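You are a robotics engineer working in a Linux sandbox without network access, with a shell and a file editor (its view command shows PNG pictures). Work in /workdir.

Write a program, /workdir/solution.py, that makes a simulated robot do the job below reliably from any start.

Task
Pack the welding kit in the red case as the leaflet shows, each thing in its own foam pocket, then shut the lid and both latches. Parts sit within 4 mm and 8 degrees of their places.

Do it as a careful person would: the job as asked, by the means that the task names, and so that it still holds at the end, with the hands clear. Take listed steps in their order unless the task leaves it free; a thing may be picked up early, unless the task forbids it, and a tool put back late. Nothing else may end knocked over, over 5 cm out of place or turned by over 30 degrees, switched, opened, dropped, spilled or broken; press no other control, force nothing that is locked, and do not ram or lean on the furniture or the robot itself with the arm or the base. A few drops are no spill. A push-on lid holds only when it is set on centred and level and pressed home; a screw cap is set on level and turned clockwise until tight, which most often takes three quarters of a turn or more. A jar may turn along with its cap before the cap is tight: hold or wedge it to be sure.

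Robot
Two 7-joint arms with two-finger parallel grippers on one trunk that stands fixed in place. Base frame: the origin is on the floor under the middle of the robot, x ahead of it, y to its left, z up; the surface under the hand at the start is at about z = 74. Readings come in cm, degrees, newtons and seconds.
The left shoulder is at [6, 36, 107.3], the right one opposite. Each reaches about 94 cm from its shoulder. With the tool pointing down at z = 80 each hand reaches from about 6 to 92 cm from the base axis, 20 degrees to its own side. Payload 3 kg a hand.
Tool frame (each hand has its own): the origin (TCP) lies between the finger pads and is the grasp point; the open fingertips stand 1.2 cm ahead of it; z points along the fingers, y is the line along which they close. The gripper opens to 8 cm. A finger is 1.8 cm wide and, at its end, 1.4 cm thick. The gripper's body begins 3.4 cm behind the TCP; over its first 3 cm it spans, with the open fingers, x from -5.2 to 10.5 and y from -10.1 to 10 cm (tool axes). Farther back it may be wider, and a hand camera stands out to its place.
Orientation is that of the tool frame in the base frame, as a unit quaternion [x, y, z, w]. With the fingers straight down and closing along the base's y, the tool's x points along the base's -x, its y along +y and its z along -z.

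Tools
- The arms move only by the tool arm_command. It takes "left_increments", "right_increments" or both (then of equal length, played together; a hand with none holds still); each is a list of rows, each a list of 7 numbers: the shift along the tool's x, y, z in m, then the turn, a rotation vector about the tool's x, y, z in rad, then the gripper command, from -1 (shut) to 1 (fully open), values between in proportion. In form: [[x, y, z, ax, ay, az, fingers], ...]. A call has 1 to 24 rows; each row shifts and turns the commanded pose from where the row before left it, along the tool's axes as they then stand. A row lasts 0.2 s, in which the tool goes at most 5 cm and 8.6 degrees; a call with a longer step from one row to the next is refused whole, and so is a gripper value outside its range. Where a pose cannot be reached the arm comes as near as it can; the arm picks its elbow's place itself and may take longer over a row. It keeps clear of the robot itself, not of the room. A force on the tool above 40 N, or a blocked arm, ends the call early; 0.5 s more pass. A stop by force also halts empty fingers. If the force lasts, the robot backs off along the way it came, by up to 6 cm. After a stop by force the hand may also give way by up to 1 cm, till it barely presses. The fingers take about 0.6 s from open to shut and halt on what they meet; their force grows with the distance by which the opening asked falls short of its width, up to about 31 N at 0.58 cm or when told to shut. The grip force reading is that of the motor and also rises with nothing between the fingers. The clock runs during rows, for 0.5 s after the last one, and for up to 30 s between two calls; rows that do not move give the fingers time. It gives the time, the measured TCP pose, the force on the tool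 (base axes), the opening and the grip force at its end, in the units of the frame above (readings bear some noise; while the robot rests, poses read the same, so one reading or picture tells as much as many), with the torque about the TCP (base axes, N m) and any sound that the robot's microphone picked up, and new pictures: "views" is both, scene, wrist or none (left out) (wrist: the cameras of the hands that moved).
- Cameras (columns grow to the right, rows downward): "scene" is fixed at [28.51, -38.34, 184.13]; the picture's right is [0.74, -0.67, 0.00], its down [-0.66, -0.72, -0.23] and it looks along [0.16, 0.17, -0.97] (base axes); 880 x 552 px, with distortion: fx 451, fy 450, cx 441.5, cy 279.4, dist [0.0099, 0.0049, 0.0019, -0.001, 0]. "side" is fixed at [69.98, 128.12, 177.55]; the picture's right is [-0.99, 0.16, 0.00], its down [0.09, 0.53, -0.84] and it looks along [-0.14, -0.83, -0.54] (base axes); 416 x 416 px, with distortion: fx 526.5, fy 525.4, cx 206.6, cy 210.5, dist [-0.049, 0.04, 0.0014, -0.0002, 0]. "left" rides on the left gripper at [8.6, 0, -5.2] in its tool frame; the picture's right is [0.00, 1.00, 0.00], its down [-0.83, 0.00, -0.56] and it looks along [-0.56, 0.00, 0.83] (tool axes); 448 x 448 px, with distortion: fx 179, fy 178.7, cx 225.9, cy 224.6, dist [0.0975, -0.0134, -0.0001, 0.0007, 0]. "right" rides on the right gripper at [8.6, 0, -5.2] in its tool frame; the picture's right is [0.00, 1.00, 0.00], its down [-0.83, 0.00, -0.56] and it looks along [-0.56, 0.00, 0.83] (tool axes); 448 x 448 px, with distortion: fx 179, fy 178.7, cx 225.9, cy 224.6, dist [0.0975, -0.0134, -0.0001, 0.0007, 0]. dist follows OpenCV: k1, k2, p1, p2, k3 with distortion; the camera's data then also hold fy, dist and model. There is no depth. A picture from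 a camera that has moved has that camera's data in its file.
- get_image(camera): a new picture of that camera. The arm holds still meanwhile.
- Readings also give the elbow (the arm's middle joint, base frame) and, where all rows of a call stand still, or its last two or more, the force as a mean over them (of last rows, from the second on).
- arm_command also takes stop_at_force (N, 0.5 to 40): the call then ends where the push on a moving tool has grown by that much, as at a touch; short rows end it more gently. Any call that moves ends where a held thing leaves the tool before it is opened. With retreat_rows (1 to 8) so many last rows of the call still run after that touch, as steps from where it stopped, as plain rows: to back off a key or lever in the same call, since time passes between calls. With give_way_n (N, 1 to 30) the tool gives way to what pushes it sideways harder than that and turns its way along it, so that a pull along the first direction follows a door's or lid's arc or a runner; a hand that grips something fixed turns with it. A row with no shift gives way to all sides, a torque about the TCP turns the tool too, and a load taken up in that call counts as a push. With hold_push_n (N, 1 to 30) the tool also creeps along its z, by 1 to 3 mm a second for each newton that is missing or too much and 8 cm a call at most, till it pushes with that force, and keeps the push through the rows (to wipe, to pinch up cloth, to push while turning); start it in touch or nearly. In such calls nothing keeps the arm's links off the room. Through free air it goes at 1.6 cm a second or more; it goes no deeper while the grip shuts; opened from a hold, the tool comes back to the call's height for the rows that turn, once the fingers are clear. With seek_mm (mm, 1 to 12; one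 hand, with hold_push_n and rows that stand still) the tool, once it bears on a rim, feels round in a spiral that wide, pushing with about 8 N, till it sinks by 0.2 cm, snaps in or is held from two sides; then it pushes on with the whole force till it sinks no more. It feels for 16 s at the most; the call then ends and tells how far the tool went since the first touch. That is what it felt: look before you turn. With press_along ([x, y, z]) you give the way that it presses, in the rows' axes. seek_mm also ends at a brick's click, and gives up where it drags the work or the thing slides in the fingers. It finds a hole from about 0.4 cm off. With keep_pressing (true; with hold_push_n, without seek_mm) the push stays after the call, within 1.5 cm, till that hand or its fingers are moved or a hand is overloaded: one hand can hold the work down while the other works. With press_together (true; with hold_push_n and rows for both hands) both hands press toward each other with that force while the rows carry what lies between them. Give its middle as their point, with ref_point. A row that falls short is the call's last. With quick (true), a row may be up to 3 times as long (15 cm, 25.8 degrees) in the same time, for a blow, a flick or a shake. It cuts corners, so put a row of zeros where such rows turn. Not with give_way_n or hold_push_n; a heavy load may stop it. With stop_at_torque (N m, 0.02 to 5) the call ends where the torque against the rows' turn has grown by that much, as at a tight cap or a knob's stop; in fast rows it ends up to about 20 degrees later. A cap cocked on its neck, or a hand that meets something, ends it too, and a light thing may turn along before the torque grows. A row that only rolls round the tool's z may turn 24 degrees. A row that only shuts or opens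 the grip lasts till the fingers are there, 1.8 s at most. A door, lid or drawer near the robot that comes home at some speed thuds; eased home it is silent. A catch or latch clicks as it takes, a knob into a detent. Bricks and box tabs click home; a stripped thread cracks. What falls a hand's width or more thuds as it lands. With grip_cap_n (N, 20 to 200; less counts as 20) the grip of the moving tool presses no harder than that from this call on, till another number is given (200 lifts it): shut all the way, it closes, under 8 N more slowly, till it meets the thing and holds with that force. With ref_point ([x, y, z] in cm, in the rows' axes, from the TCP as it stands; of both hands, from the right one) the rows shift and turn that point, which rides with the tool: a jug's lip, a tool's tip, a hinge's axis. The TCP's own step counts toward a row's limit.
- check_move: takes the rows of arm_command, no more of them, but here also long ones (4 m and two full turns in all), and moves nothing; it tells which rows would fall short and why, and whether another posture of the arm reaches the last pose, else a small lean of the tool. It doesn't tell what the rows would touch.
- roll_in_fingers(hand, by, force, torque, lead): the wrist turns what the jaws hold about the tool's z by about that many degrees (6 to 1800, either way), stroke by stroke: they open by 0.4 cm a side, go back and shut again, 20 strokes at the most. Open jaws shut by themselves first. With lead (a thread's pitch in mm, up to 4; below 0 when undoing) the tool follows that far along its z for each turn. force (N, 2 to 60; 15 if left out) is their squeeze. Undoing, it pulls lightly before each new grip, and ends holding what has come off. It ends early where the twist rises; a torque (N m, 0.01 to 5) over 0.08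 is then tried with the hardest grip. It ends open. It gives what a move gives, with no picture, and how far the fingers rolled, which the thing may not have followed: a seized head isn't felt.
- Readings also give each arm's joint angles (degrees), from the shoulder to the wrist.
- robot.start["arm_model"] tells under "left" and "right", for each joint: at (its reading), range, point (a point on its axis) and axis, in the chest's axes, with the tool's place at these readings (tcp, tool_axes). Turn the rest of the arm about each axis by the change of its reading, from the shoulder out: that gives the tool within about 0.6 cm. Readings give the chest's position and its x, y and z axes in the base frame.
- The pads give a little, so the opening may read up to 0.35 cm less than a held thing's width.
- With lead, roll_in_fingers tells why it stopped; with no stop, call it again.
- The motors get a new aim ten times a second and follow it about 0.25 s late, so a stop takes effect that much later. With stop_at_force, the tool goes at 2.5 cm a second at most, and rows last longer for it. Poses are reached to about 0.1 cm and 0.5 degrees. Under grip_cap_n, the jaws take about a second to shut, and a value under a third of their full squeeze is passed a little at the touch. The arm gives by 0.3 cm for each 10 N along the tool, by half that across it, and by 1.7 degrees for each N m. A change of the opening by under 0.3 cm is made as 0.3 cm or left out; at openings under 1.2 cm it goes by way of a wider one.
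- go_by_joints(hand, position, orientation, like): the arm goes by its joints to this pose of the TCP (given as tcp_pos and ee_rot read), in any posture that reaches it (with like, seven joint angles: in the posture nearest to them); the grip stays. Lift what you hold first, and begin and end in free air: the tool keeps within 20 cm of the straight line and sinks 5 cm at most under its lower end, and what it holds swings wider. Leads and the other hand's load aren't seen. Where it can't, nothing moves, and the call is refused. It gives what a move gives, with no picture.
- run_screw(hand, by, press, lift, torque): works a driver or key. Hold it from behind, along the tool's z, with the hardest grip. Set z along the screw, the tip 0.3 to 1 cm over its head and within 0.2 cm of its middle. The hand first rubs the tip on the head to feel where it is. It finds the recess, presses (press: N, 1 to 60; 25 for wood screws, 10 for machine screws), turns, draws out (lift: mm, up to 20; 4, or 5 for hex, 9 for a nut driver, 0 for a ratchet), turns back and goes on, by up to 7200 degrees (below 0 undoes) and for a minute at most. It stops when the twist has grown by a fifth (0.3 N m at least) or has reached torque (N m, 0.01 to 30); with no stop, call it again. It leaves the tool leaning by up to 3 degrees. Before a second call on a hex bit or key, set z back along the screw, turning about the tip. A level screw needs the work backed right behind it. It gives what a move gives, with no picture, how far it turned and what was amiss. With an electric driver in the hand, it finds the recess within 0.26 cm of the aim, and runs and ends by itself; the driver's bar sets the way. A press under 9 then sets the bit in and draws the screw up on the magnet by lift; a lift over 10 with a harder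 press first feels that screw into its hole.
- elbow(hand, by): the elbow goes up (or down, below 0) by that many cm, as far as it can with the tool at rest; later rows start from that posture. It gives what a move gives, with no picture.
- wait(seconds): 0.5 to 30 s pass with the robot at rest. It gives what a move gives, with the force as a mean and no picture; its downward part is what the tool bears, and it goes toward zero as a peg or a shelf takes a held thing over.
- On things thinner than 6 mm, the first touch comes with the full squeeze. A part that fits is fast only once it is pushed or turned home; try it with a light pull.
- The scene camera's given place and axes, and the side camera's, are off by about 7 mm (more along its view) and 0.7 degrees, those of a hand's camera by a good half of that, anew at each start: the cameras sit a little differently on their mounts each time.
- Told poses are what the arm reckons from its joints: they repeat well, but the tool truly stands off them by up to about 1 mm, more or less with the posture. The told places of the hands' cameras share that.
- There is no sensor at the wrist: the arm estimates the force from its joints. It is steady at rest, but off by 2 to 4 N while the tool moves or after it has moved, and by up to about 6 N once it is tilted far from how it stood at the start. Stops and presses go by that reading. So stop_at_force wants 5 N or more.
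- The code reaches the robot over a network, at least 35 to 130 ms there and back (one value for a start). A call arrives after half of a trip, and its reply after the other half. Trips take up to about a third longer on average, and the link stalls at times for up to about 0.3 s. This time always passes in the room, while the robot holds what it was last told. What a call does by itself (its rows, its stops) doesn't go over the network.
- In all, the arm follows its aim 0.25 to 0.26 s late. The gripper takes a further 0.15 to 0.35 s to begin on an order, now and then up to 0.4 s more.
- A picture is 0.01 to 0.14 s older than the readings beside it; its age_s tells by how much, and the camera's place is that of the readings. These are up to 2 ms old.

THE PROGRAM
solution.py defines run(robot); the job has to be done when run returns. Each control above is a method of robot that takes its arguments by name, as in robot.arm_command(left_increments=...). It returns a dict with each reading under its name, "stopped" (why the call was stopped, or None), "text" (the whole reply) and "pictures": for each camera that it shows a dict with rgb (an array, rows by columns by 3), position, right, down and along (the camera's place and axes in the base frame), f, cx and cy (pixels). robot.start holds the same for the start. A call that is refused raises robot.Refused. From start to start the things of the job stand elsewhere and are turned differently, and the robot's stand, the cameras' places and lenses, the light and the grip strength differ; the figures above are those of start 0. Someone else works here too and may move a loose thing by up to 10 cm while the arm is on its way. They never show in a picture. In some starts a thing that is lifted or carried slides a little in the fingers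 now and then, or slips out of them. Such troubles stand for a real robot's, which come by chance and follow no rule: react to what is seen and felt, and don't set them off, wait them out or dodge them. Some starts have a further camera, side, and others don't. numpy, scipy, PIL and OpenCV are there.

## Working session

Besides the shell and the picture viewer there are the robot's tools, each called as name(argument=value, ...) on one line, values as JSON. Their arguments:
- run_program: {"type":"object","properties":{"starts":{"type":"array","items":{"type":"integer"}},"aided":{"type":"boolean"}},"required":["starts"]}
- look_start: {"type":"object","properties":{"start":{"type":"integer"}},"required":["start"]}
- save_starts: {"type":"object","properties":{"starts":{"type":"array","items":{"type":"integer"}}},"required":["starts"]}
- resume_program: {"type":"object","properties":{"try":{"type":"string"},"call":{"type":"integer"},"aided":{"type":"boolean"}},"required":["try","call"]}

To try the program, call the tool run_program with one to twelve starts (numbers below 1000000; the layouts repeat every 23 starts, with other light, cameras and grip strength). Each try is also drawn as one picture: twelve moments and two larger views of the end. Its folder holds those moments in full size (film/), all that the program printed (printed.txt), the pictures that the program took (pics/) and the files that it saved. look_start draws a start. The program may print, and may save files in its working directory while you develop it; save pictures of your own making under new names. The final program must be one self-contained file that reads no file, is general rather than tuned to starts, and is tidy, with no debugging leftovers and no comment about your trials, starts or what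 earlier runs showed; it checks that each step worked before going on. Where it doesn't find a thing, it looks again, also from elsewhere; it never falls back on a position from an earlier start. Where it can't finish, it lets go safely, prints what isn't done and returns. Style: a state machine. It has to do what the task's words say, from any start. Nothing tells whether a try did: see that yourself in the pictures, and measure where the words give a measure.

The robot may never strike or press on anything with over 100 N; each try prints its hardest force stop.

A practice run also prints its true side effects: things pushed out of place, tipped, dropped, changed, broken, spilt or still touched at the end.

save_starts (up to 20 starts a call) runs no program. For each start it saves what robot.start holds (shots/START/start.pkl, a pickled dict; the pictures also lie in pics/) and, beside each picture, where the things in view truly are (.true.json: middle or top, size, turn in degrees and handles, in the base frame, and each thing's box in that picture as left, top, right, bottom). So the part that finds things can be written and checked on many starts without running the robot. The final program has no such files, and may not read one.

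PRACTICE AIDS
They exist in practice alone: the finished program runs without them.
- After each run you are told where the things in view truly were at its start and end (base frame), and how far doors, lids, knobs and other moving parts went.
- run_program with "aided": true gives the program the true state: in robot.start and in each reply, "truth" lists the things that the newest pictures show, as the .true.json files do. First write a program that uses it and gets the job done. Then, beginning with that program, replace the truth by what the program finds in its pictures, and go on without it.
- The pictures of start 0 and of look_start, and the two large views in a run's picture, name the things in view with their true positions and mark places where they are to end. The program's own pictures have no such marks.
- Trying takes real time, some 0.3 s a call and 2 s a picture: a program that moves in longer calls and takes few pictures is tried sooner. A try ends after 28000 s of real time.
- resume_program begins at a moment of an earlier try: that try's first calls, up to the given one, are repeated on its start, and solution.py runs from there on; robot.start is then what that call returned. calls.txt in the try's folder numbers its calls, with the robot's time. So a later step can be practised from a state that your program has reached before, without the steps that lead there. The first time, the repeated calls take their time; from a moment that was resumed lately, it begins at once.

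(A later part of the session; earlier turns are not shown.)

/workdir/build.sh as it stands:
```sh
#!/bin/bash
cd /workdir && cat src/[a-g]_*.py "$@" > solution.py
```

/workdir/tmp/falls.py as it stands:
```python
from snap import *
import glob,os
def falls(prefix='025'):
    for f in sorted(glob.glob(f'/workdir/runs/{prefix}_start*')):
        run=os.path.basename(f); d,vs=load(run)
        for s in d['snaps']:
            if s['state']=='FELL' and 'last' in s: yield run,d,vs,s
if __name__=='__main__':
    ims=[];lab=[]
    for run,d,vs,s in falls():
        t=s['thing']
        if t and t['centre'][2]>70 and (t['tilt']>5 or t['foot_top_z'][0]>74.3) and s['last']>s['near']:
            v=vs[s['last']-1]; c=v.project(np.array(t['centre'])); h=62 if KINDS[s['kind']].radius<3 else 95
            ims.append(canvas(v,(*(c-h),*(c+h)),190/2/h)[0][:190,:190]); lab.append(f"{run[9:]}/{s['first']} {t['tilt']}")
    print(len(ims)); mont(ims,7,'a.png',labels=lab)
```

```bash
cd /workdir/tmp && cat fake.py; cat allfake.sh; cat ../dev/k8.py
```

```text
"""kinematic fake robot; vision is replaced by the truth"""
import sys,os; sys.path.insert(0,'/workdir/tmp')
k=int(sys.argv[1]); seed=int(sys.argv[2]) if len(sys.argv)>2 else 0
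os.makedirs(f'/workdir/tmp/fake/{k}',exist_ok=True); os.chdir(f'/workdir/tmp/fake/{k}')
from feas import *
from scipy.spatial.transform import Rotation as Ro
W,karms,_=setup(k,seed); K={a.side:a for a in karms}; W.held={}
TR=[]
class Robot:
    class Refused(Exception): pass
    def __init__(s): s.start=pickle.load(open(f'/workdir/shots/{k}/start.pkl','rb')); s.t=0; s.sw=0
    def reply(s,text=''):
        r=dict(stopped=None,text=text,time=s.t,pictures={})
        for n,a in K.items():
            r.update({n+'_tcp_pos':a.pose[:3,3],n+'_ee_rot':Ro.from_matrix(a.pose[:3,:3]).as_quat(),n+'_width':a.width,n+'_contact_force':[0,0,0],n+'_joint angles':a.angles})
        return r
    def arm_command(s,grip_cap_n=None,**kw):
        n='left' if 'left_increments' in kw else 'right'; a=K[n]; rows=kw[n+'_increments']; text=''
        for r in rows:
            assert np.linalg.norm(r[:3])<=.05 and np.degrees(np.linalg.norm(r[3:6]))<8.6
            a.pose=a.pose@S.frame(np.array(r[:3])*100,np.degrees(r[3:6])); s.t+=.2
            if n in W.held: TR.append((id(W.held[n][0]),*S.carry(S.inverse(W.case),(a.pose@W.held[n][1])[:3,3])))
        s.t+=.6; op=(rows[-1][6]+1)*4
        if any(any(r[:6]) for r in rows):
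            an,ok=a.postures([a.pose]); a.angles=an[0]
            if not ok[0]: S.print('  !! out of reach',n,an[0].round())
        if grip_cap_n:
            if op>0.01:
                if n in W.held:
                    p,rel=W.held.pop(n); p.pose=a.pose@rel
                    if p.pose[2,3]<74.3: p.pose[2,3]=74; W.loose.append(p)
                a.width=op
            elif grip_cap_n==20: a.width=3.0
            elif a.pose[2,3]<79:
                pl=job.plan; p=min(W.loose,key=lambda p:S.apart(p.pose,pl.part.pose)[0]); W.loose.remove(p); W.held[n]=(p,S.inverse(pl.grasp.after)); a.width=pl.grasp.width-.1
            else: a.width=0
        if job.resume is S.State.LATCH: text='heard: click'
        return s.reply(text)
    def go_by_joints(s,hand,position,orientation,like):
        a=K[hand]; P=a.chain(np.linspace(a.angles,like,20))[2][:,:3,3]; lo=min(a.pose[2,3],position[2])
        d=S.unit(P[-1]-P[0]); off=np.linalg.norm((P-P[0])-np.clip((P-P[0])@d,0,np.linalg.norm(P[-1]-P[0]))[:,None]*d,axis=1).max()
        if off>20 or P[:,2].min()<lo-5: S.print('  !! would refuse',off,lo-P[:,2].min())
        a.pose=S.frame(position,Ro.from_quat(orientation).as_rotvec(degrees=True)); a.angles=np.array(like); s.t+=3; s.sw+=1
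        return s.reply()
class V:
    def __init__(s,arm): s.arm=arm; s.eye=S.carry(arm.pose,S.CAMERA_AT)
S.Arm.look=lambda s: V(s)
S.spot_case=lambda v: W.case
S.Scene.fit_case=S.Scene.fit_full_case=lambda s,*a,**kw: S.Fit(W.case,1,100)
def near(p): return min([q for q in W.loose if q.kind is p.kind],key=lambda q:S.apart(p.pose,q.pose)[0])
def fit_part(s,views,p,*a,**kw):
    if getattr(p,'pulled',0): near(p).pose=p.pose
    return S.Fit(near(p).pose.copy(),1,100)
S.Scene.fit_part=fit_part
S.Scene.identify=lambda s,v,p:(p.kind,fit_part(s,v,p))
S.Scene.fit_packed=lambda s,v,po:S.Fit(s.case@s.packed[po],1,100)
S.Scene.shows_lid_shut=lambda s,v:False
def detect(s,views):
    for p in W.loose:
        if not any(S.apart(p.pose,q.pose)[0]<1 for q in s.loose) and any(np.linalg.norm(v.eye-p.pose[:3,3])<30 and not S.hidden(s.fixtures(),v.eye,p.pose[None,:3,3]+(0,0,1.5)).any() for v in views): s.loose.append(S.Part(p.kind,p.pose.copy()))
S.Scene.detect=detect
S.Job.fit_load=lambda s,arm,*a:S.Fit(arm.load.pose,1,100)
_pull=S.Job.pull
def pull(s): s.plan.part.pulled=1; return _pull(s)
S.Job.pull=pull
_ex=S.Router.escape
_sl=S.Job.take_lid; N=[0]
def tl(s,h): N[0]+=1; _sl(s,h)
S.Job.take_lid=tl
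S.Fit.__str__=lambda s:''
r=Robot(); job=S.Job(S.Counting(r)); job.run()
T=open('debug.txt').read().split('\n'); bad=[l for l in T if '!!' in l or 'no look' in l or l[:4].isupper() and l[0]!='[']
print(f"L{k} t{r.t:.0f} cpu{time.process_time():.0f} swings{r.sw} lid{N[0]} set{sum('] SET_DOWN' in l for l in T)}",T[-2][:60]); [print('   ',l[:150]) for l in bad[:7]]

im=np.full((460,500,3),255,np.uint8); px=lambda u,v:(int(250-v*5),int(300-u*5))
cv2.rectangle(im,px(11.7,19.2),px(-11.7,-19.2),(0,0,200)); cv2.line(im,px(-21.6,60),px(-21.6,-60),0); cv2.line(im,px(26.2,25),px(26.2,-25),0)
for a,b in zip(TR,TR[1:]):
    if a[0]==b[0] and np.linalg.norm(np.subtract(a[1:],b[1:]))<3:
        h=a[3]+2.18; cv2.line(im,px(*a[1:3]),px(*b[1:3]),(0,150,0) if h<7.2 else (255,0,0) if h<11 else (0,0,255),1)
cv2.putText(im,f'L{k} max {max(a[3] for a in TR)+2.18:.0f}',(5,15),0,.5,0); cv2.imwrite('tr.png',im)
cd /workdir/tmp; rm -f fk_*.txt; echo $@ | tr ' ' '\n' | OMP_NUM_THREADS=1 xargs -P2 -I{} sh -c 'timeout 900 python3 fake.py {} $SEED > fk_{}.txt 2>&1'; for k in $@; do tail -n 8 fk_$k.txt; done


SKIP = set()
class Done(Exception): pass
def _pocket(self):
    left = [p for p in self.scene.empty_pockets() if p not in SKIP]
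    if not left: raise Done
    return left[0]
Job.pocket = property(_pocket)
_recover = Job.recover
def _collect(self):
    arm = next((a for a in self.arms if a.load and not a.holds_load), None)
    if not arm:
        state = _recover(self)
        if self.visits[State.RECOVER] > 2 and not any(a.load for a in self.arms): SKIP.add(self.pocket); self.visits.clear(); self.doubtful = None; return State.CHOOSE
        return state
    kind, at = arm.load.kind, (arm.pose @ arm.load.pose)[:3, 3]; arm.load = None
    if kind is self.pocket.kind: SKIP.add(self.pocket)
    arm.travel(self.planner.retreat(arm), step=0.5, stop_at_force=10)
    first = len(LOG['log']); target = np.r_[at[:2], BENCH_HEIGHT + 2.5]
    for far, yaw, oblique in ((22, 0, 0), (17, 0, 34), (17, 90, 30), (17, 180, 30), (17, -90, 30)):
        with suppress(NoWay, self.robot.Refused): self.look_at([arm], target, far, facing=tool((0, 0, 0), yaw), oblique=oblique)
    things = [t for t in LOG['log'][-1]['truth'] or [] if kind.name in t['name']]
    known = [p.pose for p in self.scene.loose if p.kind is kind] + [self.scene.case @ v for k, v in self.scene.packed.items() if k.kind is kind] + DROP.setdefault(kind, [])
    things = [t for t in things if all(np.linalg.norm(p[:2, 3] - t['centre'][:2]) > 0.7 + 2.5 * (kind in (KEY, WELDER)) for p in known)]
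    t = min(things, key=lambda t: np.linalg.norm(at - t['centre']), default=None); near = len(LOG['log'])
    print('   FELL', kind.name, t and (carry(inverse(self.scene.bench), t['centre']), t['tilt'], np.linalg.norm(at[:2] - t['centre'][:2]).round(1)))
    snapshot(self, state='FELL', kind=kind.name, at=at, first=first, near=near, thing=t)
    centre = np.array(t['centre']) if t else target
    DROP[kind].append(frame(centre))
    if centre[2] > 70:
        for yaw, oblique in ((-40, 10), (50, 30)):
            with suppress(NoWay, self.robot.Refused): self.look_at([arm], centre, 10 + 0.8 * kind.radius, facing=tool((0, 0, 0), yaw), oblique=oblique)
        r = min(kind.radius, 5); top = t['foot_top_z'][1] if t else 78
        self.scene.loose.append(Part(Kind('junk', [disc(r, 0, max(1, top - 74))], [], []), frame((*centre[:2], 74))))
    LOG['snaps'][-1]['last'] = len(LOG['log'])
    self.visits.clear()
    return State.CHOOSE
Job.recover = _collect
def _no_search(self):
    if self.visits[State.SEARCH] > 1 or self.lost_at is None: SKIP.add(self.pocket); self.visits.clear(); return State.CHOOSE
    return _search(self)
_search = Job.search; Job.search = _no_search
def script(job):
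    with suppress(Done): job.run()
    print('END', len(job.scene.packed), len(SKIP), show=True)
```

```bash
cd /workdir && ./build.sh dev/debug.py && cd tmp && (OMP_NUM_THREADS=1 timeout 550 python t64.py 0 foot tape marker key welder > o0.txt 2>&1 & OMP_NUM_THREADS=1 timeout 550 python t64.py 1 foot tape marker key welder > o1.txt 2>&1; wait; cat o0.txt o1.txt)
```

```text
   1/139 tape measu T39 v5 | a0.73 n431 e0.1 t40 | a0.57 n314 e0.1 t137 27s
   1/159 stand foot T0 v5 | a0.82 n310 e0.0 t3 | a0.77 n240 e0.1 t177 8s
   11/140 stand foot T0 v5 | a0.85 n309 e0.2 t0 | a0.80 n239 e0.2 t180 7s
!! 11/165 key TNone v5 | a0.83 n436 e7.4 t0 | a0.37 n471 e7.7 t6 14s
   16/134 marker T40 v5 | a0.68 n304 e0.0 t53 | a0.65 n311 e0.0 t11 12s
!! 18/29 welder T0 v5 | a0.22 n764 e6.0 t7 | a0.12 n773 e5.9 t16 12s
!! 18/168 key TNone v5 | a0.89 n463 e7.7 t1 | a0.48 n471 e6.9 t11 14s
   2/123 marker T0 v5 | a0.80 n300 e0.0 t1 | a0.64 n280 e3.2 t0 11s
   21/171 stand foot T0 v5 | a0.89 n307 e0.0 t2 | a0.87 n233 e0.1 t178 7s
   6/127 marker T0 v5 | a0.84 n303 e0.0 t1 | a0.60 n301 e3.2 t2 11s
   6/147 stand foot T0 v5 | a0.93 n310 e0.0 t1 | a0.90 n240 e0.1 t179 8s
   9/124 marker T12 v5 | a0.83 n298 e0.1 t12 | a0.60 n301 e3.2 t12 12s
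Traceback (most recent call last):
  File "/workdir/tmp/t64.py", line 10, in <module>
    fs=sc.find_tumbled(views,kind,at,at[2]-74+kind.half[2]+1)
  File "/workdir/solution.py", line 1164, in find_tumbled
    for pose in EdgeGrid(views, kind, place, 6, height).guesses(solids):
                ~~~~~~~~~~~~~~~~~~~~~~~~~~~~~~~~~~~~~~~~~~~~~~~^^^^^^^^
  File "/workdir/solution.py", line 787, in guesses
    kind, gaps, found = self.kind, distance(solids, self.points), []
                                   ~~~~~~~~^^^^^^^^^^^^^^^^^^^^^
  File "/workdir/solution.py", line 208, in distance
    return np.min([solid.distance(points) for solid in solids], axis=0)
           ~~~~~~^^^^^^^^^^^^^^^^^^^^^^^^^^^^^^^^^^^^^^^^^^^^^^^^^^^^^^
ValueError: zero-size array to reduction operation minimum which has no identity
   1/149 marker T135 v5 | a0.78 n302 e0.1 t46 | a0.75 n308 e0.1 t1 9s
   11/125 tape measu T0 v5 | a0.84 n421 e0.1 t0 | a0.66 n308 e0.1 t179 29s
!! 11/150 stand foot T0 v5 | a0.88 n309 e8.1 t0 | a0.86 n310 e0.1 t1 7s
   16/119 tape measu T0 v5 | a0.87 n405 e0.1 t0 | a0.69 n299 e0.1 t179 31s
   17/155 marker T173 v5 | a0.83 n314 e0.1 t7 | a0.61 n300 e3.2 t8 11s
   18/144 stand foot T0 v5 | a0.85 n310 e0.1 t1 | a0.80 n240 e0.2 t180 8s
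   2/113 tape measu T0 v5 | a0.84 n435 e0.1 t2 | a0.70 n323 e0.1 t176 30s
   21/156 marker T90 v5 | a0.72 n298 e0.0 t3 | a0.73 n289 e0.1 t46 11s
!! 4/165 key TNone v5 | a0.86 n469 e6.1 t21 | a0.50 n501 e6.5 t33 14s
   6/137 stand foot T180 v5 | a0.83 n250 e0.1 t180 | a0.66 n320 e0.1 t0 9s
!! 6/160 key TNone v5 | a0.75 n434 e7.4 t0 | a0.51 n337 e8.7 t5 15s
   9/170 stand foot T0 v5 | a0.94 n308 e0.1 t3 | a0.92 n228 e0.1 t178 8s
```

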